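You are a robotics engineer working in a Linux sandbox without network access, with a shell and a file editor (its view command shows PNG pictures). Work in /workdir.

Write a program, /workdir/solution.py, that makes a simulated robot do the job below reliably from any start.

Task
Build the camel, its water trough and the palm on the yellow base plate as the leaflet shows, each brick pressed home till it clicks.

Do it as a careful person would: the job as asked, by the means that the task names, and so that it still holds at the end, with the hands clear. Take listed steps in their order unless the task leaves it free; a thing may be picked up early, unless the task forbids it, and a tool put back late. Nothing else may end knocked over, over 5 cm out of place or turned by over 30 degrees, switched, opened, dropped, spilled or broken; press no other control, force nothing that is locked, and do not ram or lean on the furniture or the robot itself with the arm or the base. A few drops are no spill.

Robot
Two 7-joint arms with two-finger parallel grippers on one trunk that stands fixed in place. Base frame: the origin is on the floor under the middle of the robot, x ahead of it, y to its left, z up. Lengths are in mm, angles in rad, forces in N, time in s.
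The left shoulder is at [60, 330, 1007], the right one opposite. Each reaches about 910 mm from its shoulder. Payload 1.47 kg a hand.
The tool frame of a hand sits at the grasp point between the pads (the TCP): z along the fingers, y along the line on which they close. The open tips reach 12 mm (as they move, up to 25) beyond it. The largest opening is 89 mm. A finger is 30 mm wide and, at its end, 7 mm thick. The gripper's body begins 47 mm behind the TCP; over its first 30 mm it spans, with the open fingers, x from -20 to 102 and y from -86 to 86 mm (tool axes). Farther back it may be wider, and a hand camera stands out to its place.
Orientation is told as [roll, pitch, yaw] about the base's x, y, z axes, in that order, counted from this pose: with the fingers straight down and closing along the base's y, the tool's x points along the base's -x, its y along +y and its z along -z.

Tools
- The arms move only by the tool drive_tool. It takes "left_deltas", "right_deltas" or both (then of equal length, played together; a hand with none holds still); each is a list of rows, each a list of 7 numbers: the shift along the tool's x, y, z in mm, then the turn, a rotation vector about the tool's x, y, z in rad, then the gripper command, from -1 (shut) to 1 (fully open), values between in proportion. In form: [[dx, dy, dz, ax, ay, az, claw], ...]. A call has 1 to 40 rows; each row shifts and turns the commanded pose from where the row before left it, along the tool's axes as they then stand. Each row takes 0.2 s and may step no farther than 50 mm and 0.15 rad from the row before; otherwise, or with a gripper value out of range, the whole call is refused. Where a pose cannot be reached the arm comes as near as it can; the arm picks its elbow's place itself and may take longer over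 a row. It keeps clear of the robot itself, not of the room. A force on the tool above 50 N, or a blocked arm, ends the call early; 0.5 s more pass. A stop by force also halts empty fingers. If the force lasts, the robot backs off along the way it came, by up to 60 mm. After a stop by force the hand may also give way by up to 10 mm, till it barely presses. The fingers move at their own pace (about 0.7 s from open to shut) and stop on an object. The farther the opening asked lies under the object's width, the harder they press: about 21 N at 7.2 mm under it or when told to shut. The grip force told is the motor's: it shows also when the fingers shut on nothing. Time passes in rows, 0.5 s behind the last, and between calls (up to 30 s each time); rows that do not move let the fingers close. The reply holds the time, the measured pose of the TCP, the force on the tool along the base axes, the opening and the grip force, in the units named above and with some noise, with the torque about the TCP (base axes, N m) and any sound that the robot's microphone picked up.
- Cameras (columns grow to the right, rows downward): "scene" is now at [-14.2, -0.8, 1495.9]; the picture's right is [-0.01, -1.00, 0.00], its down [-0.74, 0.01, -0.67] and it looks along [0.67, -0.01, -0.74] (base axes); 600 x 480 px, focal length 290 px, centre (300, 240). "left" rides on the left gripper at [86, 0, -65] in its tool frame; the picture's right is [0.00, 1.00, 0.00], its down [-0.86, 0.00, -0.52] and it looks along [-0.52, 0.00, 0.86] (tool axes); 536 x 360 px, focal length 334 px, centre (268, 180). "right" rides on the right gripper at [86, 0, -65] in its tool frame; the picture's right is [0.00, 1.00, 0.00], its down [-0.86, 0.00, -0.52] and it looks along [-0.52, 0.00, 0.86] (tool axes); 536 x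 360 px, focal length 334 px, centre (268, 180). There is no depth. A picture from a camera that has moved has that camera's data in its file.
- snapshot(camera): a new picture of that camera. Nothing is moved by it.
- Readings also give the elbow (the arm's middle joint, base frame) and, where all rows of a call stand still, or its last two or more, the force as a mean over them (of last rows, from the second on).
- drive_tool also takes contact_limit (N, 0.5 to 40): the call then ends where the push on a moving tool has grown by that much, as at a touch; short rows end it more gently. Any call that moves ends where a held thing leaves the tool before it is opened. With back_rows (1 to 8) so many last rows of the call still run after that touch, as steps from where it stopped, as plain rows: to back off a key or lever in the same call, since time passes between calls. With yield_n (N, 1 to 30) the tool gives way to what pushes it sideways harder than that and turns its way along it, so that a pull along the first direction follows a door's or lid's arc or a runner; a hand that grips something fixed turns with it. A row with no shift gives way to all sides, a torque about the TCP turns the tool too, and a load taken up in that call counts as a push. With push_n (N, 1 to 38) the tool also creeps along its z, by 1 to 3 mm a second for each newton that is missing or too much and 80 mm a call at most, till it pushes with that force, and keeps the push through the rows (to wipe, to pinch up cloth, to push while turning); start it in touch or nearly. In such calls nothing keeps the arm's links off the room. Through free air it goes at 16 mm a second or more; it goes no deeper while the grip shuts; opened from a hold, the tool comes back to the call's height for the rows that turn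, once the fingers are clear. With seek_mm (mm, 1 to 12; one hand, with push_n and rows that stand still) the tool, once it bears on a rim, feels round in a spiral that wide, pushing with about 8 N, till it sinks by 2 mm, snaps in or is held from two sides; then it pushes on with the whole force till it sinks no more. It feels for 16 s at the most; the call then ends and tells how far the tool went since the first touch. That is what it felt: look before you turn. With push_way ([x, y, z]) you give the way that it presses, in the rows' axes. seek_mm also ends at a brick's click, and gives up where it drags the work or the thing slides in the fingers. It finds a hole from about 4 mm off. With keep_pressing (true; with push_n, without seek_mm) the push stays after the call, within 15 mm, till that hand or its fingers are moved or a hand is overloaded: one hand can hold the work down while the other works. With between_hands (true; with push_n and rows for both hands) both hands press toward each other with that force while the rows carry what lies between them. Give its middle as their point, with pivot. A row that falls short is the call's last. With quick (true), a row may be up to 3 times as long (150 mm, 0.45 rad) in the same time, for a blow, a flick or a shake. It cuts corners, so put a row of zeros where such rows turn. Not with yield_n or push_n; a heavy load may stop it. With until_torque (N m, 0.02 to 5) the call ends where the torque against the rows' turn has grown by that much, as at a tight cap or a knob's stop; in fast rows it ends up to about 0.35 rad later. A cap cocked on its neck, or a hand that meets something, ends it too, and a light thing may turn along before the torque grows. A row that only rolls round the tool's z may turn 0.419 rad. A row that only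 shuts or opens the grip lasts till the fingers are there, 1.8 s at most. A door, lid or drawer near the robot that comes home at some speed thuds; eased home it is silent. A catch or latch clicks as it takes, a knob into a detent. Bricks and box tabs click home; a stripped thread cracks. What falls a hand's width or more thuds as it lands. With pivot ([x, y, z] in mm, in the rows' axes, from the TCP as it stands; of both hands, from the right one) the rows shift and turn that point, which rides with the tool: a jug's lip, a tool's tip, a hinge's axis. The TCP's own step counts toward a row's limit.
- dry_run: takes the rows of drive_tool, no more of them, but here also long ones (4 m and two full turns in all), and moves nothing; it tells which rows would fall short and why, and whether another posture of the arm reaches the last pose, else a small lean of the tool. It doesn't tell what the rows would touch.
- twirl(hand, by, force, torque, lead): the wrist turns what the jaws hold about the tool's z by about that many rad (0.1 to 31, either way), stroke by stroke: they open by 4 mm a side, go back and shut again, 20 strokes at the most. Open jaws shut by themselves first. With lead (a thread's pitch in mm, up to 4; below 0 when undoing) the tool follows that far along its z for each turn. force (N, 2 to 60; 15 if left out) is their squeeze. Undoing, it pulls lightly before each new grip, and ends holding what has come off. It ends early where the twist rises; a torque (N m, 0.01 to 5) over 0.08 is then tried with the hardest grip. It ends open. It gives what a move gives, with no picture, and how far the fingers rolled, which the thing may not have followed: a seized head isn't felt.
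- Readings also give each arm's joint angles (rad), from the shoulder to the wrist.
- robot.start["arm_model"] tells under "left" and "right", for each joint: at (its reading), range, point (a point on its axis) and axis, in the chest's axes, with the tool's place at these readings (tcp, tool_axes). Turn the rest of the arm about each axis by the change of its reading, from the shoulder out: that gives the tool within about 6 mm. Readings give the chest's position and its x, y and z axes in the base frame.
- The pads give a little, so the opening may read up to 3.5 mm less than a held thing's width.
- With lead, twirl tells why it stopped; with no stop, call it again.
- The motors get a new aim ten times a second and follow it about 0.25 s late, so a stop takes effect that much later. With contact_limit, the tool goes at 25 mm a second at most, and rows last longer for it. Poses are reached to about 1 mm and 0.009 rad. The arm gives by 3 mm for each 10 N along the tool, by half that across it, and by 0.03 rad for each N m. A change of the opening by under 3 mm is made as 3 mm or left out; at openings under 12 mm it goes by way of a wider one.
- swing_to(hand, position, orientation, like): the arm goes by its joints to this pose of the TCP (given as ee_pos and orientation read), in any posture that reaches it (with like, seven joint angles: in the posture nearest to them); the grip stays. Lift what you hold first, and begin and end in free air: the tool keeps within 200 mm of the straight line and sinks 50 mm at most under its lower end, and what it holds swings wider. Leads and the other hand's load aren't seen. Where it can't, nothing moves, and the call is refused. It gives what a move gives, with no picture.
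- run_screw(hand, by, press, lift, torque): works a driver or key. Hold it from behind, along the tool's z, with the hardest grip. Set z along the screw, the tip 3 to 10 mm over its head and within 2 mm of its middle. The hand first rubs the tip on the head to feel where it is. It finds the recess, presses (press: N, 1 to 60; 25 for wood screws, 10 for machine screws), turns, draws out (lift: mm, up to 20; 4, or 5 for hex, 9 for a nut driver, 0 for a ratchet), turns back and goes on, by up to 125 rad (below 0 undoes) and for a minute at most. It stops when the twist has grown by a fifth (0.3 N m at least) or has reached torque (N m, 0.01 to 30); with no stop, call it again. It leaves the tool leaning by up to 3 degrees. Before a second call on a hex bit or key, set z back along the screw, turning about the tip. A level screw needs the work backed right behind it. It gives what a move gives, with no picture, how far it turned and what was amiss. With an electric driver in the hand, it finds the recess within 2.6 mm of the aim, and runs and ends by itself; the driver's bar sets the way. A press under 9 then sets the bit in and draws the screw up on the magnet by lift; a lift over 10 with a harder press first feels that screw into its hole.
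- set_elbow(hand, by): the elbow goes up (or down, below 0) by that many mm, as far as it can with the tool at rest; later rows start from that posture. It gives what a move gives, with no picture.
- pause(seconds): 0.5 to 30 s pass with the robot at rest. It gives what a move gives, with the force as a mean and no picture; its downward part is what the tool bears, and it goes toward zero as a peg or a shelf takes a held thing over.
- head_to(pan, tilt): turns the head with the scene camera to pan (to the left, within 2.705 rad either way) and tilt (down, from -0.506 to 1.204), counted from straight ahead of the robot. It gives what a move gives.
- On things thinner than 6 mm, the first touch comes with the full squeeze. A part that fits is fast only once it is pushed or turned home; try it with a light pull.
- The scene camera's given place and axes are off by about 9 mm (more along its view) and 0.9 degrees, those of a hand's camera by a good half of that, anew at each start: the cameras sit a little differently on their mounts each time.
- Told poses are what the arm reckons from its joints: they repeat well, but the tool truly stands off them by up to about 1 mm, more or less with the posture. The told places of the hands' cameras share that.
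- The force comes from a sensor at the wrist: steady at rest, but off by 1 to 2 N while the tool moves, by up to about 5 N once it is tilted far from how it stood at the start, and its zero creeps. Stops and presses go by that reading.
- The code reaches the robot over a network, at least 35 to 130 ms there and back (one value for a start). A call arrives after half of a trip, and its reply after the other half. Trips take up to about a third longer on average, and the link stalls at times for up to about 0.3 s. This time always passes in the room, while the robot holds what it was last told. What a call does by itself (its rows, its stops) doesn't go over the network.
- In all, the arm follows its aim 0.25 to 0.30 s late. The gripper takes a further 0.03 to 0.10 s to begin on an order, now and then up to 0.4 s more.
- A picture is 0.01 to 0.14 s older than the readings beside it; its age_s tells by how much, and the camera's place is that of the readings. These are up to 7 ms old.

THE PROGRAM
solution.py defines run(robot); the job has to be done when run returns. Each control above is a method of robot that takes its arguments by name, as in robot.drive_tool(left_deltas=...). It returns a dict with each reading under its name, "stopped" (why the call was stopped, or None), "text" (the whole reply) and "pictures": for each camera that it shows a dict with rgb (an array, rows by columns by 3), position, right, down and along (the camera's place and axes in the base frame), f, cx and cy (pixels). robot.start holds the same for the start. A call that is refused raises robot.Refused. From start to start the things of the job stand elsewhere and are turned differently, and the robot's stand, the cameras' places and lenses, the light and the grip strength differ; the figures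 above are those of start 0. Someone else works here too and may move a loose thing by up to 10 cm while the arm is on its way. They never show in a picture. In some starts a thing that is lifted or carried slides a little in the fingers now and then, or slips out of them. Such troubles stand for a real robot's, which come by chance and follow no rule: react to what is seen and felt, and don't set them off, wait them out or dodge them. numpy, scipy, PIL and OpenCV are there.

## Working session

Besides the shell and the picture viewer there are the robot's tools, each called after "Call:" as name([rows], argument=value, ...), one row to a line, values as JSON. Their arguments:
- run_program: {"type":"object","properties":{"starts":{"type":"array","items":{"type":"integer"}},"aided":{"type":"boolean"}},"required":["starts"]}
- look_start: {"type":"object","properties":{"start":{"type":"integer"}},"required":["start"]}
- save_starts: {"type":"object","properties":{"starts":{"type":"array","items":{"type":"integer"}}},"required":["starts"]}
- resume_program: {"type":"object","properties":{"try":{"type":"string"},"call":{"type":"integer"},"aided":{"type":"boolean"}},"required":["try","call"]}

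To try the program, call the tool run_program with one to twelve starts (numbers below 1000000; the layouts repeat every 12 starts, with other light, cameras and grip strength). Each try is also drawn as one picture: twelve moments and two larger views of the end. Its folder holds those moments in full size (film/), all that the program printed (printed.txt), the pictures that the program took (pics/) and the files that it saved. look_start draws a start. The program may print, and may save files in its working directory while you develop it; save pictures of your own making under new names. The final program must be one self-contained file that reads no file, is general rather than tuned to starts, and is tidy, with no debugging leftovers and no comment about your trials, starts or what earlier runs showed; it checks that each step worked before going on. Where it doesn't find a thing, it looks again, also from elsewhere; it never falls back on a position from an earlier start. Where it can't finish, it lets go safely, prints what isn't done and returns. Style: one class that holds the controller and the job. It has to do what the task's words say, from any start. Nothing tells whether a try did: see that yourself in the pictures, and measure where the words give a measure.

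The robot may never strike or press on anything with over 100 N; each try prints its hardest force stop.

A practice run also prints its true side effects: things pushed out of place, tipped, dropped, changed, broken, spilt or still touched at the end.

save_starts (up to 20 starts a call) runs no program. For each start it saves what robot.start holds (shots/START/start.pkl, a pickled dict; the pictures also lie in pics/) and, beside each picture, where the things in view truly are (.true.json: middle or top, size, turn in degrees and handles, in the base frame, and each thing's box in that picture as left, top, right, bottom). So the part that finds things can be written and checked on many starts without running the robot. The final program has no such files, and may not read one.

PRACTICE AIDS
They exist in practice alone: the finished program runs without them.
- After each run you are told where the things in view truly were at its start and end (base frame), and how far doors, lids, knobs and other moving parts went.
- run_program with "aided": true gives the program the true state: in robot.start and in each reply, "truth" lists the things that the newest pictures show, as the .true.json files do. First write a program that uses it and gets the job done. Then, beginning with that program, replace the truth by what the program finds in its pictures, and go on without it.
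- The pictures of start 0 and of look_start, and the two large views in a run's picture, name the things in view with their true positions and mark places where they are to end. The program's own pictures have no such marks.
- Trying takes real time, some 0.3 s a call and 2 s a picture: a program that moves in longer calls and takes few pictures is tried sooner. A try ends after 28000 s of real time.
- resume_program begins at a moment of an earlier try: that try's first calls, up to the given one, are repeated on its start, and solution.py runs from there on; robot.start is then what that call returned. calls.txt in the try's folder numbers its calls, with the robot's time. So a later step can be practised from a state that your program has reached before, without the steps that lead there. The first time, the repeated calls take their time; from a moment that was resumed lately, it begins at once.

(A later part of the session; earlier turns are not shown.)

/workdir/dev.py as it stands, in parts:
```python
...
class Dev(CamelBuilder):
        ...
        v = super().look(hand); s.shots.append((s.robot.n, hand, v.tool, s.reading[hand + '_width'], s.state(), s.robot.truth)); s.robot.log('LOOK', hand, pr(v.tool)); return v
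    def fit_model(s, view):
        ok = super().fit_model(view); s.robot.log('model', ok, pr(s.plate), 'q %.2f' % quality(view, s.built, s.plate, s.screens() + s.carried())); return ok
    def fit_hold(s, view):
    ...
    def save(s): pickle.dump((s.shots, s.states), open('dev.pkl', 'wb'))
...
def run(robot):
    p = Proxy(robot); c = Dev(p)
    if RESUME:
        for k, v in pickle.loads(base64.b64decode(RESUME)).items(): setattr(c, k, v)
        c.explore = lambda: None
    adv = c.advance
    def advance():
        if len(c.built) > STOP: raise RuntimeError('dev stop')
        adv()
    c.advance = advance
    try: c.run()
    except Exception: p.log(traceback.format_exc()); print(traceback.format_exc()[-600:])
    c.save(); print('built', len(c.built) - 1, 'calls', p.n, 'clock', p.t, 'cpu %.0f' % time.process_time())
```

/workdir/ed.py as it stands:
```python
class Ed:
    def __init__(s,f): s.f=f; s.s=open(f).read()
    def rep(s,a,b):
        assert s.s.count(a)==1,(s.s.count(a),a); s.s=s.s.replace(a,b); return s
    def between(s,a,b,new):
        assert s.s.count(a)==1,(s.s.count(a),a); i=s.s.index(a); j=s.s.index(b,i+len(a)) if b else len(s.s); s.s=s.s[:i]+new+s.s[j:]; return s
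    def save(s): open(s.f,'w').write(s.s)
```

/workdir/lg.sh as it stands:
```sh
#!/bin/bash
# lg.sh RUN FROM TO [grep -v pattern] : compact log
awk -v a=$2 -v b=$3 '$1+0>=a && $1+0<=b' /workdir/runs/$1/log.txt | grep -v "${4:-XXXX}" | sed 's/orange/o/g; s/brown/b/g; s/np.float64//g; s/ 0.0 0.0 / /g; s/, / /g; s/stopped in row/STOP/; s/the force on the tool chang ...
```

Call:
run_program(starts=[3,5,6])

```text
start 3: the program ran to its end; ended at 163 s after 100 calls; force stops 0; side effects: none; picture: runs/011_start3/film.png
truly, at the start (base frame, mm): yellow base plate middle [678.0, -28.0, 745.0], turned -100.0 degrees; brown two-by-two brick middle [655.0, -213.0, 752.0], turned 96.0 degrees; brown two-by-two brick middle [639.0, -329.0, 752.0], turned -82.0 degrees; blue two-by-two brick middle [551.0, -176.0, 752.0], turned -88.0 degrees; orange two-by-two brick middle [764.0, 157.0, 752.0], turned -65.0 degrees; orange two-by-two brick middle [722.0, -275.0, 752.0], turned 83.0 degrees; orange two-by-eight brick middle [777.0, 316.0, 752.0], turned -79.0 degrees; orange two-by-two sloped brick middle [781.0, -230.0, 752.0], turned -124.0 degrees; red two-by-two brick middle [701.0, 413.0, 752.0], turned 125.0 degrees; orange two-by-two sloped brick middle [566.0, 285.0, 752.0], turned 101.0 degrees; orange two-by-two brick middle [635.0, -273.0, 752.0], turned -76.0 degrees; white two-by-two brick middle [646.0, -414.0, 752.0], turned -119.0 degrees; orange two-by-two brick middle [647.0, 363.0, 752.0], turned -93.0 degrees; orange two-by-three sloped brick middle [587.0, -410.0, 752.0], turned -97.0 degrees; brown two-by-two brick middle [673.0, 266.0, 752.0], turned 54.0 degrees; brown two-by-two brick middle [555.0, -350.0, 752.0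], turned -73.0 degrees
truly, at the end (base frame, mm): yellow base plate middle [595.0, 2.0, 745.0], turned -89.0 degrees; brown two-by-two brick middle [655.0, -213.0, 752.0], turned 96.0 degrees; blue two-by-two brick middle [551.0, -176.0, 752.0], turned -88.0 degrees; orange two-by-two brick middle [764.0, 157.0, 752.0], turned -65.0 degrees; orange two-by-two brick middle [722.0, -275.0, 752.0], turned 83.0 degrees; orange two-by-eight brick middle [777.0, 316.0, 752.0], turned -79.0 degrees; red two-by-two brick middle [701.0, 413.0, 752.0], turned 125.0 degrees; orange two-by-two sloped brick middle [566.0, 285.0, 752.0], turned 101.0 degrees; orange two-by-two brick middle [635.0, -273.0, 752.0], turned -76.0 degrees; orange two-by-two brick middle [647.0, 363.0, 752.0], turned -93.0 degrees; brown two-by-two brick middle [673.0, 266.0, 752.0], turned 54.0 degrees; brown two-by-two brick middle [594.0, 82.0, 758.0], turned -89.0 degrees; brown two-by-two brick middle [575.0, 382.0, 752.0], turned 63.0 degrees; green two-by-four brick middle [772.0, 440.0, 752.0], turned 80.0 degrees; green two-by-four brick middle [715.0, -361.0, 752.0], turned 79.0 degrees
elf.fit_brick(way.hand, way, step):
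                                                                   ~~~~~~~~~~~~~~^^^^^^^^^^^^^^^^^^^^^
  File "solution.py", line 1302, in fit_brick
    proud = self.standing_proud(hand, step)
  File "solution.py", line 1424, in f
    try: r = inner(s, *a, **k)
             ~~~~~^^^^^^^^^^^^
  File "solution.py", line 1271, in standing_proud
    if not self.fit_model(view, [(step.shape, self.plate @ step.place)]):
           ~~~~~~~~~~~~~~^^^^^^^^^^^^^^^^^^^^^^^^^^^^^^^^^^^^^^^^^^^^^^^
TypeError: Dev.fit_model() takes 2 positional arguments but 3 were given

built 0 calls 100 clock 162.5 cpu 19

start 5: the program ran to its end; ended at 192 s after 111 calls; force stops 0; side effects: none; picture: runs/011_start5/film.png
truly, at the start (base frame, mm): yellow base plate middle [684.0, 22.0, 745.0], turned -55.0 degrees; brown two-by-two brick middle [717.0, -146.0, 752.0], turned 80.0 degrees; brown two-by-two brick middle [641.0, -211.0, 752.0], turned -69.0 degrees; blue two-by-two brick middle [577.0, -125.0, 752.0], turned -93.0 degrees; orange two-by-two brick middle [719.0, 259.0, 752.0], turned -79.0 degrees; orange two-by-two brick middle [742.0, -272.0, 752.0], turned 97.0 degrees; orange two-by-eight brick middle [653.0, 233.0, 752.0], turned -96.0 degrees; orange two-by-two sloped brick middle [697.0, -216.0, 752.0], turned -83.0 degrees; red two-by-two brick middle [601.0, 340.0, 752.0], turned 83.0 degrees; orange two-by-two sloped brick middle [596.0, 271.0, 752.0], turned 77.0 degrees; orange two-by-two brick middle [651.0, -279.0, 752.0], turned -101.0 degrees; white two-by-two brick middle [702.0, -436.0, 752.0], turned -107.0 degrees; orange two-by-two brick middle [647.0, 444.0, 752.0], turned -101.0 degrees; orange two-by-three sloped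 brick middle [584.0, -399.0, 752.0], turned -69.0 degrees; brown two-by-two brick middle [783.0, 222.0, 752.0], turned 71.0 degrees; brown two-by-two brick middle [641.0, -334.0, 752.0], turned -71.0 degrees
truly, at the end (base frame, mm): yellow base plate middle [596.0, 30.0, 745.0], turned -90.0 degrees; brown two-by-two brick middle [595.0, 110.0, 758.0], turned 90.0 degrees; brown two-by-two brick middle [641.0, -211.0, 752.0], turned -69.0 degrees; blue two-by-two brick middle [577.0, -125.0, 752.0], turned -93.0 degrees; orange two-by-two brick middle [719.0, 259.0, 752.0], turned -79.0 degrees; orange two-by-two brick middle [742.0, -272.0, 752.0], turned 97.0 degrees; orange two-by-eight brick middle [653.0, 233.0, 752.0], turned -96.0 degrees; orange two-by-two sloped brick middle [697.0, -216.0, 752.0], turned -83.0 degrees; red two-by-two brick middle [601.0, 340.0, 752.0], turned 83.0 degrees; orange two-by-two sloped brick middle [596.0, 271.0, 752.0], turned 77.0 degrees; orange two-by-two brick middle [651.0, -279.0, 752.0], turned -101.0 degrees; orange two-by-two brick middle [647.0, 444.0, 752.0], turned -101.0 degrees; brown two-by-two brick middle [783.0, 222.0, 752.0], turned 71.0 degrees; brown two-by-two brick middle [555.0, 197.0, 752.0], turned -100.0 degrees; brown two-by-two brick middle [585.0, 444.0, 752.0], turned 103.0 degrees; green two-by-four brick middle [790.0, 323.0, 752.0], turned 61.0 degrees
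elf.fit_brick(way.hand, way, step):
                                                                   ~~~~~~~~~~~~~~^^^^^^^^^^^^^^^^^^^^^
  File "solution.py", line 1302, in fit_brick
    proud = self.standing_proud(hand, step)
  File "solution.py", line 1424, in f
    try: r = inner(s, *a, **k)
             ~~~~~^^^^^^^^^^^^
  File "solution.py", line 1271, in standing_proud
    if not self.fit_model(view, [(step.shape, self.plate @ step.place)]):
           ~~~~~~~~~~~~~~^^^^^^^^^^^^^^^^^^^^^^^^^^^^^^^^^^^^^^^^^^^^^^^
TypeError: Dev.fit_model() takes 2 positional arguments but 3 were given

built 0 calls 111 clock 192.0 cpu 26

start 6: the program ran to its end; ended at 216 s after 132 calls; force stops 0; side effects: none; picture: runs/011_start6/film.png
truly, at the start (base frame, mm): yellow base plate middle [682.0, 25.0, 745.0], turned -121.0 degrees; brown two-by-two brick middle [766.0, -192.0, 752.0], turned 99.0 degrees; brown two-by-two brick middle [643.0, -336.0, 752.0], turned -90.0 degrees; blue two-by-two brick middle [639.0, -216.0, 752.0], turned -97.0 degrees; orange two-by-two brick middle [764.0, 198.0, 752.0], turned -92.0 degrees; orange two-by-two brick middle [701.0, -258.0, 752.0], turned 128.0 degrees; orange two-by-eight brick middle [643.0, 226.0, 752.0], turned -82.0 degrees; orange two-by-two sloped brick middle [622.0, -154.0, 752.0], turned -53.0 degrees; red two-by-two brick middle [697.0, 383.0, 752.0], turned 88.0 degrees; orange two-by-two sloped brick middle [635.0, 340.0, 752.0], turned 74.0 degrees; orange two-by-two brick middle [564.0, -211.0, 752.0], turned -77.0 degrees; white two-by-two brick middle [639.0, -397.0, 752.0], turned -78.0 degrees; orange two-by-two brick middle [643.0, 442.0, 752.0], turned -78.0 degrees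; orange two-by-three sloped brick middle [554.0, -406.0, 752.0], turned -95.0 degrees; brown two-by-two brick middle [710.0, 296.0, 752.0], turned 103.0 degrees; brown two-by-two brick middle [579.0, -316.0, 752.0], turned -84.0 degrees
truly, at the end (base frame, mm): yellow base plate middle [600.0, 12.0, 745.0], turned -90.0 degrees; brown two-by-two brick middle [766.0, -192.0, 752.0], turned 99.0 degrees; brown two-by-two brick middle [599.0, 92.0, 758.0], turned -90.0 degrees; blue two-by-two brick middle [639.0, -216.0, 752.0], turned -97.0 degrees; orange two-by-two brick middle [764.0, 198.0, 752.0], turned -92.0 degrees; orange two-by-two brick middle [701.0, -258.0, 752.0], turned 128.0 degrees; orange two-by-eight brick middle [643.0, 226.0, 752.0], turned -82.0 degrees; orange two-by-two sloped brick middle [622.0, -154.0, 752.0], turned -53.0 degrees; red two-by-two brick middle [697.0, 383.0, 752.0], turned 88.0 degrees; orange two-by-two sloped brick middle [635.0, 340.0, 752.0], turned 74.0 degrees; orange two-by-two brick middle [564.0, -211.0, 752.0], turned -77.0 degrees; orange two-by-two brick middle [643.0, 442.0, 752.0], turned -78.0 degrees; brown two-by-two brick middle [710.0, 296.0, 752.0], turned 103.0 degrees; brown two-by-two brick middle [560.0, 207.0, 752.0], turned -99.0 degrees; brown two-by-two brick middle [579.0, 459.0, 752.0], turned 66.0 degrees; green two-by-four brick middle [817.0, 295.0, 752.0], turned 70.0 degrees
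elf.fit_brick(way.hand, way, step):
                                                                   ~~~~~~~~~~~~~~^^^^^^^^^^^^^^^^^^^^^
  File "solution.py", line 1302, in fit_brick
    proud = self.standing_proud(hand, step)
  File "solution.py", line 1424, in f
    try: r = inner(s, *a, **k)
             ~~~~~^^^^^^^^^^^^
  File "solution.py", line 1271, in standing_proud
    if not self.fit_model(view, [(step.shape, self.plate @ step.place)]):
           ~~~~~~~~~~~~~~^^^^^^^^^^^^^^^^^^^^^^^^^^^^^^^^^^^^^^^^^^^^^^^
TypeError: Dev.fit_model() takes 2 positional arguments but 3 were given

built 0 calls 132 clock 215.5 cpu 27
```

```bash
cd /workdir; python - <<'EOF'
from ed import Ed
e=Ed('dev.py')
e.rep("    def fit_model(s, view):\n        ok = super().fit_model(view)","    def fit_model(s, view, *a):\n        ok = super().fit_model(view, *a)")
e.rep("print(traceback.format_exc()[-600:])","print(traceback.format_exc()[-200:])")
e.save()
EOF
for r in 3 5 6; do echo; n=$(grep -m1 "> line_up" runs/011_start$r/log.txt | awk '{print $1}'); ./lg.sh 011_start$r $n 200 "LOOK\|line_up" 125 | sed 's/ M \[[^]]*\]//; s/ w 31.*g [0-9.]*//'; done
```

```text
 76 141.4 < pick True
 79 143.9 hold True [-0.05 0.87 31.65] change [-0.25 0.88 0.02 0.01 0.11 0.09] q 0.71
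 79 143.9 model True [594.26 0.9 740.37 -0.04 -0.03 -89.61] q 0.83
 82 146.7 hold True [ 0.3 1. 31.86] change [0.34 0.13 0.21 -0.0 0.02 0.03] q 0.75
 82 146.7 model True [594.13 1.15 740.21 -0.04 -0.04 -89.61] q 0.85
 82 146.7 > press right [594.61 81.41 778.41 179.95 0.09 -89.49]
 83 148.3 . r 1 REL[0.09 0.32 -10.49 -0.12 0.32 -0.02] F [0.1 -0.3 0.2] 
 84 149.1 . r 1 REL[0.2 -0.18 -7.49 -0.12 0.32 -0.02] F [0.0 -0.1 0.4] 
 85 149.9 . r 1 REL[-0.01 0.32 -6.39 -0.12 0.32 -0.02] F [-0.2 -0.1 0.3] 
 86 150.7 . r 1 REL[0.1 0.12 -4.09 -0.12 0.32 -0.02] F [-0.1 0.0 0.3] 
 87 151.5 . r 1 REL[-0.1 0.11 -3.39 -0.12 0.32 -0.02] F [-0.1 -0.2 0.4] 
 88 152.3 . r 1 REL[-0.1 0.01 -3.19 -0.07 0.32 -0.02] F [-0.1 -0.2 1.6] 
 89 153.1 . r 1 REL[-0.4 -0.19 -2.59 0.28 -0.2 -0.02] F [-0.1 -0.5 4.6] 
 90 153.9 . r 1 REL[-0.4 -0.09 -2.59 0.34 -0.31 0.04] F [0.2 -0.5 6.9] 
 91 154.7 . r 1 REL[-0.4 0.01 -2.39 0.45 -0.2 0.04] F [0.6 0.1 9.8] 
 92 155.6 . r 1 REL[-0.19 -0.19 -0.39 0.28 -0.2 0.04] F [2.1 1.1 10.2] 
 93 156.4 . r 1 REL[-0.19 -0.09 0.21 0.28 -0.2 0.04] F [0.7 0.3 14.0] click 
 94 157.2 . r 1 REL[0.0 0.41 0.21 -0.07 0.09 -0.02] F [-0.6 -0.9 2.9] 
 96 158.3 hold True [-0.26 0.76 32.02] change [-0.57 -0.24 0.16 0.0 0.02 0.01] q 0.77
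 96 158.3 model True [593.88 1.17 740.18 -0.04 -0.05 -89.62] q 0.87
 96 158.3 PROBE right tool-frame bias [-0.53 -0.06 0.32 -0.06 0.1 -0.02] seat-frame [0.03 0.47 -0.32 -0.1 0.06 0.02]
 96 158.3 < press (True 2.80)
 96 158.3 > let_go right
 98 161.5 < let_go <b 2x2 [593.38 81.65 746.18 -0.15 0.1 0.4]>
 98 161.5 > standing_proud right <b 2x2 [-80.0 0.0 6.4 0.0]>
 100 162.5 Traceback (most recent call last):

 87 168.1 < pick True
 90 171.7 hold True [-0.35 -0.5 34.19] change [-0.27 -0.47 0.15 0.04 0.12 -0.03] q 0.67
 90 171.7 model True [596.3 29.61 740.13 -0.04 -0.02 -89.86] q 0.85
 93 174.6 hold True [-0. -0.45 34.36] change [0.32 0.06 0.17 0.02 0.05 0.02] q 0.74
 93 174.6 model True [596.23 29.55 739.87 -0.04 -0.02 -89.87] q 0.84
 93 174.6 > press right [595.67 109.46 780.6 179.9 0.15 -89.88]
 94 176.5 . r 1 REL[0.83 0.59 -10.5 0.1 0.16 -0.41] F [-0.2 0.1 -0.3] 
 95 177.5 . r 1 REL[-0.07 -0.21 -8.4 0.1 0.04 -0.41] F [0.0 0.1 0.0] 
 96 178.4 . r 1 REL[-0.06 -0.11 -7.4 0.1 0.04 -0.41] F [0.0 0.1 -0.1] 
 97 179.2 . r 1 REL[0.24 -0.22 -6.4 0.1 0.04 -0.41] F [-0.1 0.1 0.0] 
 98 180.1 . r 1 REL[0.14 0.08 -4.9 0.1 0.04 -0.41] F [-0.1 0.1 -0.1] 
 99 181.0 . r 1 REL[0.05 -0.02 -3.5 0.1 0.04 -0.29] F [-0.1 0.2 0.4] 
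 100 181.9 . r 1 REL[-0.05 0.18 -3.2 0.22 0.04 -0.29] F [-0.3 0.0 1.5] 
 101 182.8 . r 1 REL[-0.15 0.08 -2.9 0.27 -0.07 -0.29] F [-0.6 -1.1 5.5] 
 102 183.7 . r 1 REL[-0.05 0.28 -2.49 0.39 -0.13 -0.29] F [0.7 0.7 8.0] 
 103 184.5 . r 1 REL[-0.05 0.08 -2.2 0.1 -0.19 -0.18] F [1.7 1.0 9.3] 
 104 185.4 . r 1 REL[-0.14 0.07 0.4 0.1 -0.19 -0.18] F [1.5 2.0 9.8] click 
 105 186.3 . r 1 REL[-0.14 0.47 0.41 0.22 0.15 -0.18] F [0.3 0.1 0.6] 
 107 187.4 hold True [-0.46 -0.57 34.3 ] change [-0.42 -0.09 -0.06 0.05 -0.08 -0.02] q 0.75
 107 187.4 model True [596.78 29.36 740.03 -0.04 -0.02 -89.29] q 0.85
 107 187.4 PROBE right tool-frame bias [-0.76 0.11 0.5 0.26 0.07 0.38] seat-frame [0.71 -0.05 -0.5 -0.26 0.07 -0.38]
 107 187.4 < press (True 3.30)
 107 187.4 > let_go right
 109 190.9 < let_go <b 2x2 [595.84 110.07 745.9 -0.22 0.09 90.33]>
 109 190.9 > standing_proud right <b 2x2 [-80.0 0.0 6.4 0.0]>
 111 192.0 Traceback (most recent call last):

 76 151.9 < pick True
 79 156.1 hold True [-0.26 -0.36 37.34] change [-0.14 -0.36 4.9 -0.01 -0.59 0.01] q 0.67
 79 156.1 model True [602.13 14.54 740.15 -0.03 -0.01 -89.77] q 0.78
 79 156.1 == ADVANCE step 1 b 2x2 brick cpu 23
 79 156.1 > put_down right
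 82 161.0 hold True [-0.49 -0.84 37.31] change [-0.16 -0.48 -0.02 -0.01 -0.12 0.05] q 0.73
 84 166.1 . r 8 [575.6 -335.7 776.6] F [-0.2 0.0 0.3] STOP 8 (right hand): touch
 84 166.1 > let_go right
 86 168.9 < let_go <b 2x2 [576.32 -335.59 739.28 0.02 0.19 5.34]>
 86 168.9 == ADVANCE step 1 b 2x2 brick cpu 24
 86 168.9 > pick right <b 2x2 [644.19 -335.24 740.16 0.05]> [0.0 0.0 33.0 180.0 0.0 -90.0] [0.0 -0.0 33.0 180.0 0.0 -90.0]
 94 178.9 < pick True
 97 182.9 hold True [-0.9 -0.64 33.27] change [-0.85 -0.63 0.13 0.03 0.16 -0.05] q 0.68
 97 182.9 model True [602.31 14.79 740.14 -0.02 -0.01 -89.72] q 0.77
 100 185.7 hold True [-1.4 -0.5 33.18] change [-0.63 0.14 -0.1 -0.0 0.23 0.01] q 0.67
 100 185.7 model True [602.02 14.83 740.38 -0.03 -0.02 -89.73] q 0.79
 100 185.7 > press right [601.17 93.22 779.92 179.95 0.37 -89.77]
 101 187.2 . r 1 REL[0.75 0.29 -10.18 -0.06 0.09 -0.07] F [0.2 -0.2 -0.4] 
 102 188.0 . r 1 REL[-0.44 0.18 -8.37 -0.06 -0.03 -0.07] F [-0.1 0.0 0.1] 
 103 188.9 . r 1 REL[-0.43 0.18 -6.97 -0.06 -0.03 -0.07] F [0.1 -0.1 0.0] 
 104 189.8 . r 1 REL[0.48 0.08 -4.98 -0.06 -0.03 -0.07] F [0.2 0.1 -0.2] 
 105 190.7 . r 1 REL[-0.61 0.08 -4.47 -0.06 -0.03 -0.07] F [0.1 -0.2 -0.1] 
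 106 192.3 . r 1 REL[0.39 -0.12 -3.58 -0.06 -0.14 -0.07] F [-0.5 -0.4 2.2] 
 107 193.3 . r 1 REL[0.39 -0.02 -3.48 0.28 -0.14 -0.07] F [1.3 0.6 6.0] 
 108 194.2 . r 1 REL[0.39 -0.02 -3.48 0.17 -0.03 -0.02] F [0.3 -0.6 9.1] 
 109 195.1 . r 1 REL[0.39 0.08 -3.48 0.4 -0.14 -0.02] F [0.9 0.2 12.3] 
 110 195.9 . r 1 REL[0.49 0.48 -3.38 0.06 0.26 0.04] F [-0.5 0.0 2.4] 
 110 195.9 < press (False 0.00)
 114 199.0 hold True [-1.36 -0.7 33.2 ] change [-0.08 -0.19 0.02 0.01 0.21 -0.01] q 0.71
 114 199.0 model True [601.36 14.3 740.45 -0.03 0.0 -89.46] q 0.81
 114 199.0 > press right [599.96 92.58 780.03 179.94 0.61 -89.52]
 115 200.4 . r 1 REL[0.16 1.07 -10.77 0.07 0.2 0.18] F [0.3 0.5 0.3] 
 116 201.3 . r 1 REL[0.19 0.67 -7.87 -0.11 -0.03 0.18] F [-0.1 -0.2 0.2] 
 117 202.2 . r 1 REL[0.12 -0.33 -6.17 -0.11 -0.03 0.18] F [-0.1 0.0 -0.1] 
 118 203.0 . r 1 REL[0.33 -0.13 -4.97 -0.11 -0.03 0.18] F [0.0 -0.2 0.3] 
 119 203.9 . r 1 REL[-0.75 -0.44 -3.66 -0.11 -0.03 0.18] F [-0.1 0.0 0.2] 
 120 204.8 . r 1 REL[0.25 -0.03 -2.97 -0.11 -0.03 0.18] F [-0.1 0.0 0.9] 
 121 205.7 . r 1 REL[0.16 -0.14 -2.57 -0.05 -0.03 0.18] F [-0.6 -0.9 3.3] 
 122 206.5 . r 1 REL[0.06 -0.14 -2.47 0.07 -0.03 0.18] F [-0.7 -1.2 5.7] 
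 123 207.4 . r 1 REL[0.16 -0.24 -2.27 0.3 -0.2 0.18] F [-0.7 -1.4 8.8] 
 124 208.3 . r 1 REL[0.38 -0.04 -0.47 0.47 -0.43 0.18] F [1.3 1.0 9.0] 
 125 209.3 . r 1 REL[0.09 -0.04 0.83 0.18 0.2 0.18] F [2.4 2.0 11.2] click 
 126 210.1 . r 1 REL[0.39 0.56 0.73 0.18 0.2 0.18] F [0.2 -0.1 2.5] 
 128 211.2 hold True [-1.2 -0.52 33.22] change [0.11 0.17 0.02 -0.02 0.09 0.04] q 0.67
 128 211.2 model True [600.06 12.76 740.4 -0.03 -0.02 -89.76] q 0.83
 128 211.2 PROBE right tool-frame bias [-1.02 0.04 0.69 0.15 0.28 -0.08] seat-frame [0.04 0.87 -0.68 -0.28 -0.15 0.08]
 128 211.2 < press (True 3.30)
 128 211.2 > let_go right
 130 214.4 < let_go <b 2x2 [599.78 93.63 746.09 -0.3 -0.12 0.32]>
 130 214.4 > standing_proud right <b 2x2 [-80.0 0.0 6.4 0.0]>
 132 215.5 Traceback (most recent call last):
```

```bash
cd /workdir && wc -l a_vis.py b_core.py c_job.py dev.py && cat mk.sh lg.sh && cat a_vis.py
```

```text
  404 a_vis.py
  586 b_core.py
  367 c_job.py
   93 dev.py
 1450 total
#!/bin/bash
# mk.sh final | mk.sh dev ["PROBE=True; STOP=3"] [RUNDIR CALL]
cd /workdir
if [ "$1" = final ]; then cat a_vis.py b_core.py c_job.py > solution.py; else
cat a_vis.py b_core.py c_job.py dev.py > solution.py; echo "$2" >> solution.py
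if [ -n "$3" ]; then python -c "
import pickle,base64
st=pickle.load(open('$3/dev.pkl','rb'))[1][$4]
print('RESUME=%r'%base64.b64encode(pickle.dumps(st)))" >> solution.py; fi; fi
python -c "import solution" && wc -l solution.py
#!/bin/bash
# lg.sh RUN FROM TO [grep -v pattern] : compact log
awk -v a=$2 -v b=$3 '$1+0>=a && $1+0<=b' /workdir/runs/$1/log.txt | grep -v "${4:-XXXX}" | sed 's/orange/o/g; s/brown/b/g; s/np.float64//g; s/ 0.0 0.0 / /g; s/, / /g; s/stopped in row/STOP/; s/the force on the tool changed by as much.*/touch/; s/  */ /g' | cut -c1-${5:-150}
"""Builds the brick camel, its water trough and the palm on the yellow base plate.

Everything is found by fitting edge models of the parts to camera pictures. Lengths are in mm,
poses are 4x4 matrices in the base frame unless said otherwise.
"""
from functools import cache
from itertools import product
from types import SimpleNamespace

import cv2
import numpy as np
from numpy.linalg import inv, norm
from scipy.optimize import least_squares
from scipy.spatial import ConvexHull
from scipy.spatial.transform import Rotation

PITCH, HEIGHT, PLATE_HEIGHT, LIP = 16.0, 19.2, 6.4, 4.8
STUD_HEIGHT, STUD_RADIUS, HOLE_RADIUS, PLAY = 4.2, 4.7, 2.9, 0.2
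EDGE, HOLE, RIM, FOOT = range(4)
SAME, UP = np.eye(4), np.array([0.0, 0.0, 1.0])


# ---------------------------------------------------------------- geometry

def frame(position=(0, 0, 0), turn=(0, 0, 0)):
    """A pose from a position and a rotation vector."""
    pose = np.eye(4)
    pose[:3, :3] = Rotation.from_rotvec(np.array(turn, float)).as_matrix()
    pose[:3, 3] = position
    return pose


def flat(x, y, z, yaw=0.0):
    c, s = np.cos(yaw), np.sin(yaw)
    return np.array([[c, -s, 0, x], [s, c, 0, y], [0, 0, 1, z], [0, 0, 0, 1.0]])


def raised(pose, height):
    return flat(0, 0, height) @ pose


def apply(pose, points):
    return np.asarray(points) @ pose[:3, :3].T + pose[:3, 3]


def turn_of(pose):
    return Rotation.from_matrix(pose[:3, :3]).as_rotvec()


def yaw_of(pose):
    return np.arctan2(pose[1, 0], pose[0, 0])


def wrapped(angle):
    return (angle + np.pi) % (2 * np.pi) - np.pi


def apart(one, other):
    """The level distance between two poses."""
    return norm(one[:2, 3] - other[:2, 3])


def prism(outline, half_width, studs=(), marks=()):
    """The model of an x-z outline drawn out along y, with its studs and marks (start, end, face)."""
    outline, studs = np.array(outline, float), np.reshape(studs, (-1, 3))
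    sides = np.roll(outline, -1, 0) - outline
    normals = np.c_[sides[:, 1], np.zeros(len(sides)), -sides[:, 0]] / norm(sides, axis=1, keepdims=True)
    rings = [np.insert(outline, 1, y, axis=1) for y in (-half_width, half_width)]
    flanks = np.array([[0, -1.0, 0], [0, 1.0, 0]])
    lines = [(np.array(start), np.array(end), normals[face], normals[face]) for start, end, face in marks]
    for i in range(len(outline)):
        lines.append((rings[0][i], rings[1][i], normals[i - 1], normals[i]))
        lines += [(ring[i], ring[(i + 1) % len(ring)], normals[i], flank) for ring, flank in zip(rings, flanks)]
    rows = []
    for start, end, one, other in lines:
        length = norm(end - start)
        along = (end - start) / length
        rows += [np.r_[start + along * s, along, one, other, EDGE]
                 for s in np.linspace(1.2, length - 1.2, max(2, int(length / 2)))]
    for stud, angle in product(studs, np.arange(12) * np.pi / 6):
        out = np.array([np.cos(angle), np.sin(angle), 0])
        along = np.cross(UP, out)
        rows += [np.r_[stud + out * HOLE_RADIUS + UP * STUD_HEIGHT, along, UP, UP, HOLE],
                 np.r_[stud + out * STUD_RADIUS + UP * (STUD_HEIGHT - 0.3), along, UP, UP, RIM],
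                 np.r_[stud + out * STUD_RADIUS, along, out, out, FOOT]]
    rows = np.array(rows)
    planes = np.vstack([np.c_[normals, (normals * rings[0]).sum(1)], np.c_[flanks, [half_width] * 2]])
    outer = np.vstack(rings + [rows[rows[:, 12] == RIM, :3] + 0.3 * UP])
    outer = outer[ConvexHull(outer).vertices]
    bounds = np.c_[planes[:, :3], (outer @ planes[:, :3].T).max(0)]
    return SimpleNamespace(corners=np.vstack(rings), outer=outer, planes=planes, bounds=bounds, studs=studs,
                           half=np.array([outline[:, 0].max(), half_width]), points=rows[:, :3],
                           tangents=rows[:, 3:6], one=rows[:, 6:9], other=rows[:, 9:12], kinds=rows[:, 12])


def brick_model(along, across, height=HEIGHT, sloped=False):
    """A brick with its origin in the middle of its underside; a slope falls towards +x."""
    a = along * PITCH / 2 - PLAY
    outline = [(-a, 0), (a, 0), (a, height), (-a, height)]
    if sloped:
        outline[2:3] = [(a, LIP), (PITCH - a - PLAY, height)]
    studs = [((i + 0.5 - along / 2) * PITCH, (j + 0.5 - across / 2) * PITCH, height)
             for i in range(1 if sloped else along) for j in range(across)]
    return prism(outline, across * PITCH / 2 - PLAY, studs)


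def leaflet_model():
    """The leaflet's tent with the panel lines on its front; the origin is mid-front on the table."""
    up = np.array([np.sin(np.pi / 6), 0, np.cos(np.pi / 6)])
    lines = [(202, s, -202, s) for s in (11, 98, 184, 271)] + [(y, 11, y, 271) for y in (202, 101, -202)]
    lines += [(0, 98, 0, 271), (-101, 98, -101, 271), (-50, 11, -50, 98)]
    marks = [(up * s + (0, y, 0), up * t + (0, v, 0), 2) for y, s, v, t in lines]
    return prism([(0, 0), (606 * up[0], 0), 303 * up[::2]], 210, marks=marks)


MODELS = {"plate": brick_model(14, 4, PLATE_HEIGHT), "2x2": brick_model(2, 2), "2x4": brick_model(4, 2),
          "2x8": brick_model(8, 2), "2x2 sloped": brick_model(2, 2, sloped=True),
          "2x3 sloped": brick_model(3, 2, sloped=True), "leaflet": leaflet_model()}


def behind_hull(points, eye, planes):
    """Which points a convex body (rows: outward normal, distance) hides from the eye."""
    start = points @ planes[:, :3].T - planes[:, 3] + 0.05
    rate = (eye - points) @ planes[:, :3].T
    with np.errstate(divide="ignore", invalid="ignore"):
        crossing = -start / rate
    enter = np.where(rate < 0, crossing, 0).max(1)
    leave = np.where(rate >= 0, crossing, 1).min(1)
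    return leave > np.maximum(enter, 0)


def behind_part(points, eye, shape, margin):
    """Which points (in the part's frame) its body or studs hide from the eye."""
    model = MODELS[shape]
    hidden = behind_hull(points, eye, model.planes + [0, 0, 0, margin])
    if not len(model.studs):
        return hidden
    ray = eye - points
    levels = model.studs[0, 2] + np.array([0, STUD_HEIGHT - 0.5])
    with np.errstate(divide="ignore", invalid="ignore"):
        span = np.sort(np.clip((levels - points[:, 2:]) / ray[:, 2:], 0, 1))
    offset = model.studs[None, :, :2] - points[:, None, :2]
    nearest = (offset * ray[:, None, :2]).sum(2) / ((ray[:, :2] ** 2).sum(1, keepdims=True) + 1e-9)
    nearest = np.clip(nearest, span[:, :1], span[:, 1:])
    gap = norm(offset - nearest[..., None] * ray[:, None, :2], axis=2).min(1)
    return hidden | ((gap < STUD_RADIUS - 0.1 + margin) & (span[:, 1] > span[:, 0]))


# ---------------------------------------------------------------- pictures

def make_view(picture, mount=SAME):
    """A picture with its camera pose, its field of edge directions and a mask of usable pixels."""
    axes = np.stack([picture["right"], picture["down"], picture["along"]], 1)
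    camera = frame(picture["position"], Rotation.from_matrix(axes).as_rotvec()) @ mount
    rgb = picture["rgb"].astype(np.float32)
    smooth = cv2.GaussianBlur(np.sqrt(rgb + 8) * 16, (0, 0), 0.7)
    gx, gy = (cv2.Sobel(smooth, -1, i, 1 - i, scale=1 / 8) for i in (1, 0))
    xx, yy, xy = (cv2.GaussianBlur(t.mean(2), (0, 0), 0.6) for t in (gx * gx, gy * gy, gx * gy))
    unclipped = (xx + yy)[rgb.min(2) <= max(249, np.percentile(rgb.min(2), 10))]
    floor = np.clip(3 * np.sqrt(np.percentile(unclipped, 40)), 1.5, 4.5)
    free = np.zeros(rgb.shape[:2], np.uint8)
    free[3:-3, 3:-3] = 1
    return SimpleNamespace(rgb=rgb, light=cv2.GaussianBlur((rgb / 255) ** 2, (0, 0), 0.7), floor=floor,
                           field=np.dstack([xx - yy, 2 * xy]) / (xx + yy + floor ** 2)[..., None], free=free,
                           camera=camera, f=picture["f"], centre=np.array([picture["cx"], picture["cy"]]) - 0.5)


def project(view, points, camera=None):
    local = apply(inv(view.camera if camera is None else camera), points)
    return local[..., :2] / np.maximum(local[..., 2:], 1e-3) * view.f + view.centre


def ground(view, pixels, height):
    """Where the rays through the pixels meet a level plane."""
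    rays = np.insert((np.asarray(pixels) - view.centre) / view.f, 2, 1, axis=-1) @ view.camera[:3, :3].T
    return view.camera[:3, 3] + rays * (height - view.camera[2, 3]) / np.minimum(rays[..., 2:], -1e-3)


def sample(image, pixels):
    pixels = np.asarray(pixels, np.float32)
    if not pixels.size:
        return np.zeros(pixels.shape[:-1] + image.shape[2:])
    grid = pixels.reshape(-1, pixels.shape[-2], 2)
    values = cv2.remap(image, grid, None, cv2.INTER_LINEAR, borderMode=cv2.BORDER_REPLICATE)
    return values.reshape(pixels.shape[:-1] + image.shape[2:])


def disc(radius):
    size = 2 * int(round(radius)) + 1
    return cv2.getStructuringElement(cv2.MORPH_ELLIPSE, (size, size))


def shadow(view, points):
    """The pixels that the hull of the points covers."""
    local = apply(inv(view.camera), points)
    front, back = local[local[:, 2] > 5], local[local[:, 2] <= 5]
    mask = np.zeros(view.free.shape, np.uint8)
    if len(front):
        cuts = [p + (q - p) * (p[2] - 5) / (p[2] - q[2]) for p, q in product(front, back)]
        pixels = project(view, np.vstack([front, *cuts]), SAME)
        cv2.fillConvexPoly(mask, cv2.convexHull(np.round(pixels).astype(np.int32)), 1)
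    return mask > 0


def silhouette(view, shape, place):
    return shadow(view, apply(place, MODELS[shape].outer))


def visible_edges(view, parts, pose, screens=(), kinds=(EDGE, HOLE, RIM, FOOT)):
    """The edge samples of an assembly (a list of shape, place) that the view can show, in its frame."""
    eye = inv(pose) @ view.camera
    found = []
    for shape, place in parts:
        model = MODELS[shape]
        ray = apply(inv(place), eye[:3, 3]) - model.points
        ray /= norm(ray, axis=1, keepdims=True)
        facing = np.maximum((ray * model.one).sum(1), (ray * model.other).sum(1))
        keep = (facing > np.where(model.kinds == FOOT, 0.2, 0.05)) & np.isin(model.kinds, kinds)
        found.append(np.c_[apply(place, model.points), model.tangents @ place[:3, :3].T, model.kinds][keep])
    found = np.vstack(found)
    found = found[sample(view.free, project(view, found[:, :3], eye)) > 0]
    blockers = [(*part, 0.0) for part in parts] + [(shape, inv(pose) @ place, 1.0) for shape, place in screens]
    for shape, place, margin in blockers:
        back = inv(place)
        found = found[~behind_part(apply(back, found[:, :3]), apply(back, eye[:3, 3]), shape, margin)]
    return SimpleNamespace(points=found[:, :3], tangents=found[:, 3:6], kinds=found[:, 6])


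def edge_pixels(view, edges, eye):
    """The pixels of edge samples and their normals (outward for stud rings)."""
    pixels = project(view, edges.points, eye)
    along = project(view, edges.points + 0.1 * edges.tangents, eye) - pixels
    along /= norm(along, axis=1, keepdims=True) + 1e-9
    return pixels, np.c_[-along[:, 1], along[:, 0]]


def doubled(normals):
    """Directions at twice their angle, as the field of edges holds them: opposite ones are then alike."""
    return np.c_[normals[:, 0] ** 2 - normals[:, 1] ** 2, 2 * normals[:, 0] * normals[:, 1]]


def nearest_edges(view, pixels, normals, kinds, reach):
    """For each sample the offset of the best picture edge along its normal, and its weight."""
    steps = np.arange(-2 * reach - 1.5, 2 * reach + 1.6, 0.5)
    profile = sample(view.light, pixels[:, None] + steps[None, :, None] * normals[:, None])
    change = (profile[:, 2:] - profile[:, :-2]) * 64 / (profile.mean((1, 2), keepdims=True) + 0.004) ** 0.75
    strength = np.where(kinds[:, None] == HOLE, np.maximum(change.mean(2), 0), np.sqrt((change ** 2).mean(2)))
    before, here, after = strength[:, :-2], strength[:, 1:-1], strength[:, 2:]
    steps = steps[2:-2]
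    merit = np.sqrt(here) * np.exp(-0.5 * (steps / reach) ** 2) * ((here > before) & (here >= after))
    pick = np.arange(len(pixels)), merit.argmax(1)
    bend = np.minimum(before[pick] - 2 * here[pick] + after[pick], -1e-6)
    offsets = steps[pick[1]] + 0.25 * np.clip((before[pick] - after[pick]) / bend, -1, 1)
    return offsets, here[pick] ** 2 / (here[pick] ** 2 + (2 * view.floor) ** 2) * (merit[pick] > 0)


def refine(view, parts, pose, spread, screens=(), reaches=(3, 3, 2, 2, 1.5, 1.2, 1.2)):
    """The assembly's pose after an edge fit; spread is its freedom along and about its own axes."""
    edges = visible_edges(view, parts, pose, screens, (EDGE, HOLE))
    if len(edges.points) < 10:
        return pose
    freedoms = np.diag(np.array(spread, float))[np.array(spread) > 0]
    values, unit = np.zeros(len(freedoms)), np.eye(len(freedoms))

    def moved(by):
        return pose @ frame(*np.split(by @ freedoms, 2))

    for reach in reaches:
        pixels, normals = edge_pixels(view, edges, inv(moved(values)) @ view.camera)
        offsets, weights = nearest_edges(view, pixels, normals, edges.kinds, reach)
        nudged = [project(view, apply(moved(values + 1e-3 * way), edges.points)) for way in unit]
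        slopes = np.stack([((other - pixels) * normals).sum(1) * 1e3 for other in nudged], 1)
        step = np.zeros(len(values))
        for _ in range(5):
            trust = weights / (1 + ((offsets - slopes @ step) / (0.4 * reach)) ** 2)
            step = np.linalg.solve(slopes.T @ (slopes * trust[:, None]) + unit, slopes.T @ (trust * offsets) - values)
        values = values + step
    return moved(values)


def agreement(view, parts, pose, screens=()):
    """How well the picture agrees with each visible edge sample: 1 is a clear edge of the same direction."""
    pixels, normals = edge_pixels(view, visible_edges(view, parts, pose, screens), inv(pose) @ view.camera)
    return (sample(view.field, pixels) * doubled(normals)).sum(-1)


def quality(view, parts, pose, screens=()):
    """The mean agreement: about 0.7 where the assembly is, under 0.3 where it isn't."""
    values = agreement(view, parts, pose, screens)
    return values.mean() if len(values) >= 20 else 0.0


def search(view, parts, starts, radius, screens=(), coarse=1.5):
    """The best pose near one of the start poses, shifted in its own x-y plane on a grid of coarse pixels."""
    step = coarse * norm(view.camera[:3, 3] - starts[0][:3, 3]) / view.f
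    field = cv2.GaussianBlur(view.field, (0, 0), 0.6 * coarse)
    line = np.arange(-int(radius / step), int(radius / step) + 1) * step
    shifts = np.c_[np.repeat(line, len(line)), np.tile(line, len(line)), np.zeros(len(line) ** 2)]
    best, top = starts[0], -1.0
    for start in starts:
        edges = visible_edges(view, parts, start, screens)
        if len(edges.points) < 20:
            continue
        some = np.random.default_rng(0).permutation(len(edges.points))[:max(160, 40 * int(len(edges.points) ** 0.3))]
        edges = SimpleNamespace(points=edges.points[some], tangents=edges.tangents[some])
        eye = inv(start) @ view.camera
        lens = np.array([[view.f, 0, view.centre[0]], [0, view.f, view.centre[1]], [0, 0, 1]])
        points, moves = np.float32(lens @ apply(inv(eye), edges.points).T), np.float32(lens @ (shifts @ eye[:3, :3]).T)
        u, v, depth = moves[:, :, None] + points[:, None]
        seen = cv2.remap(field, u / depth, v / depth, cv2.INTER_LINEAR).reshape(len(shifts), -1)
        scores = seen @ np.float32(doubled(edge_pixels(view, edges, eye)[1])).ravel() / len(some)
        if scores.max() > top:
            best, top = start @ frame(shifts[scores.argmax()]), scores.max()
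    return best


def turned(pose, degrees):
    return [pose @ flat(0, 0, 0, np.radians(angle)) for angle in degrees]


def locate(view, parts, starts, radius, screens=(), coarse=1.5):
    """Search and refine the pose of an assembly that rests on the table; gives the pose and its quality."""
    pose = search(view, parts, starts, radius, screens, coarse)
    pose = refine(view, parts, pose, (3, 3, 0, 0, 0, 0.08), screens)
    return pose, quality(view, parts, pose, screens)


def stud_steps(pose):
    return [pose @ flat(x * PITCH, y * PITCH, 0) for x, y in ((0, 0), (1, 0), (-1, 0), (0, 1), (0, -1))]


def count_studs(view, parts, pose, screens=()):
    """Studs repeat, so a fit may be whole studs off: shift it until most edges agree."""
    for _ in range(4):
        poses = stud_steps(pose)
        best = np.argmax([(agreement(view, parts, other, screens) - 0.3).sum() for other in poses])
        pose = poses[best]
        if best == 0:
            break
    return pose


def balanced(view, mask):
    """The picture's light as a share of that of the bare table, which fills most of the mask."""
    light = view.light[mask]
    return view.light / np.median(light[light.min(1) >= np.median(light.min(1))], 0)


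def coloured(light):
    return (light.min(-1) < 0.72 * light.max(-1)) | (light.max(-1) < 0.1)


def hue(light):
    """For warm colours: 0 is red, 0.2 orange or brown, 0.5 yellow. Shade and glare don't change it."""
    return (light[..., 1] - light[..., 2]) / np.maximum(light[..., 0] - light[..., 2], 1e-3)


def yellow(light):
    return (light[..., 2] < 0.4 * light[..., 1]) & (light[..., 0] > light[..., 1]) & (hue(light) > 0.38)


def colour_of(light):
    """The name of the colour of a brick's pixels, and the share of them that are free of glare."""
    purity = np.ptp(light, axis=1) / (light.max(1) + 0.02)
    tinted = light[purity >= np.percentile(purity, 70)]
    chroma = np.median(tinted - tinted.min(1, keepdims=True), 0)
    if np.percentile(purity, 85) < 0.22:
        colour = "white"
    elif chroma.argmax():
        colour = ("green", "blue")[chroma.argmax() - 1]
    elif hue(chroma) > 0.38:
        colour = "yellow"
    elif hue(chroma) < 0.08:
        colour = "red"
    else:
        colour = "orange" if np.percentile(np.ptp(light, axis=1), 75) > 0.3 else "brown"
    return colour, purity.mean()


def patches(view, mask, height, least):
    """The mask's connected patches of over so many square mm on a level plane, largest first.

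    Each has its pixels, its area and a pose in its middle with x along its length.
    """
    count, labels = cv2.connectedComponents(mask.astype(np.uint8))
    found = []
    for label in range(1, count):
        pixels = np.argwhere(labels == label)[:, ::-1]
        if len(pixels) > 20:
            spots = ground(view, pixels, height)
            areas = norm(np.cross(ground(view, pixels + (1, 0), height) - spots,
                                  ground(view, pixels + (0, 1), height) - spots), axis=1)
            middle, size, angle = cv2.minAreaRect(spots[:, :2].astype(np.float32))
            pose = flat(*middle, height, np.radians(angle + 90 * (size[1] > size[0])))
            found.append(SimpleNamespace(mask=labels == label, area=areas.sum(), pose=pose, length=max(size)))
    return sorted((patch for patch in found if patch.area > least), key=lambda patch: -patch.area)


def grown(mask, radius):
    return cv2.dilate(mask.astype(np.uint8), disc(radius)) > 0


def shrunk(mask, radius):
    return ~grown(~mask, radius)
```

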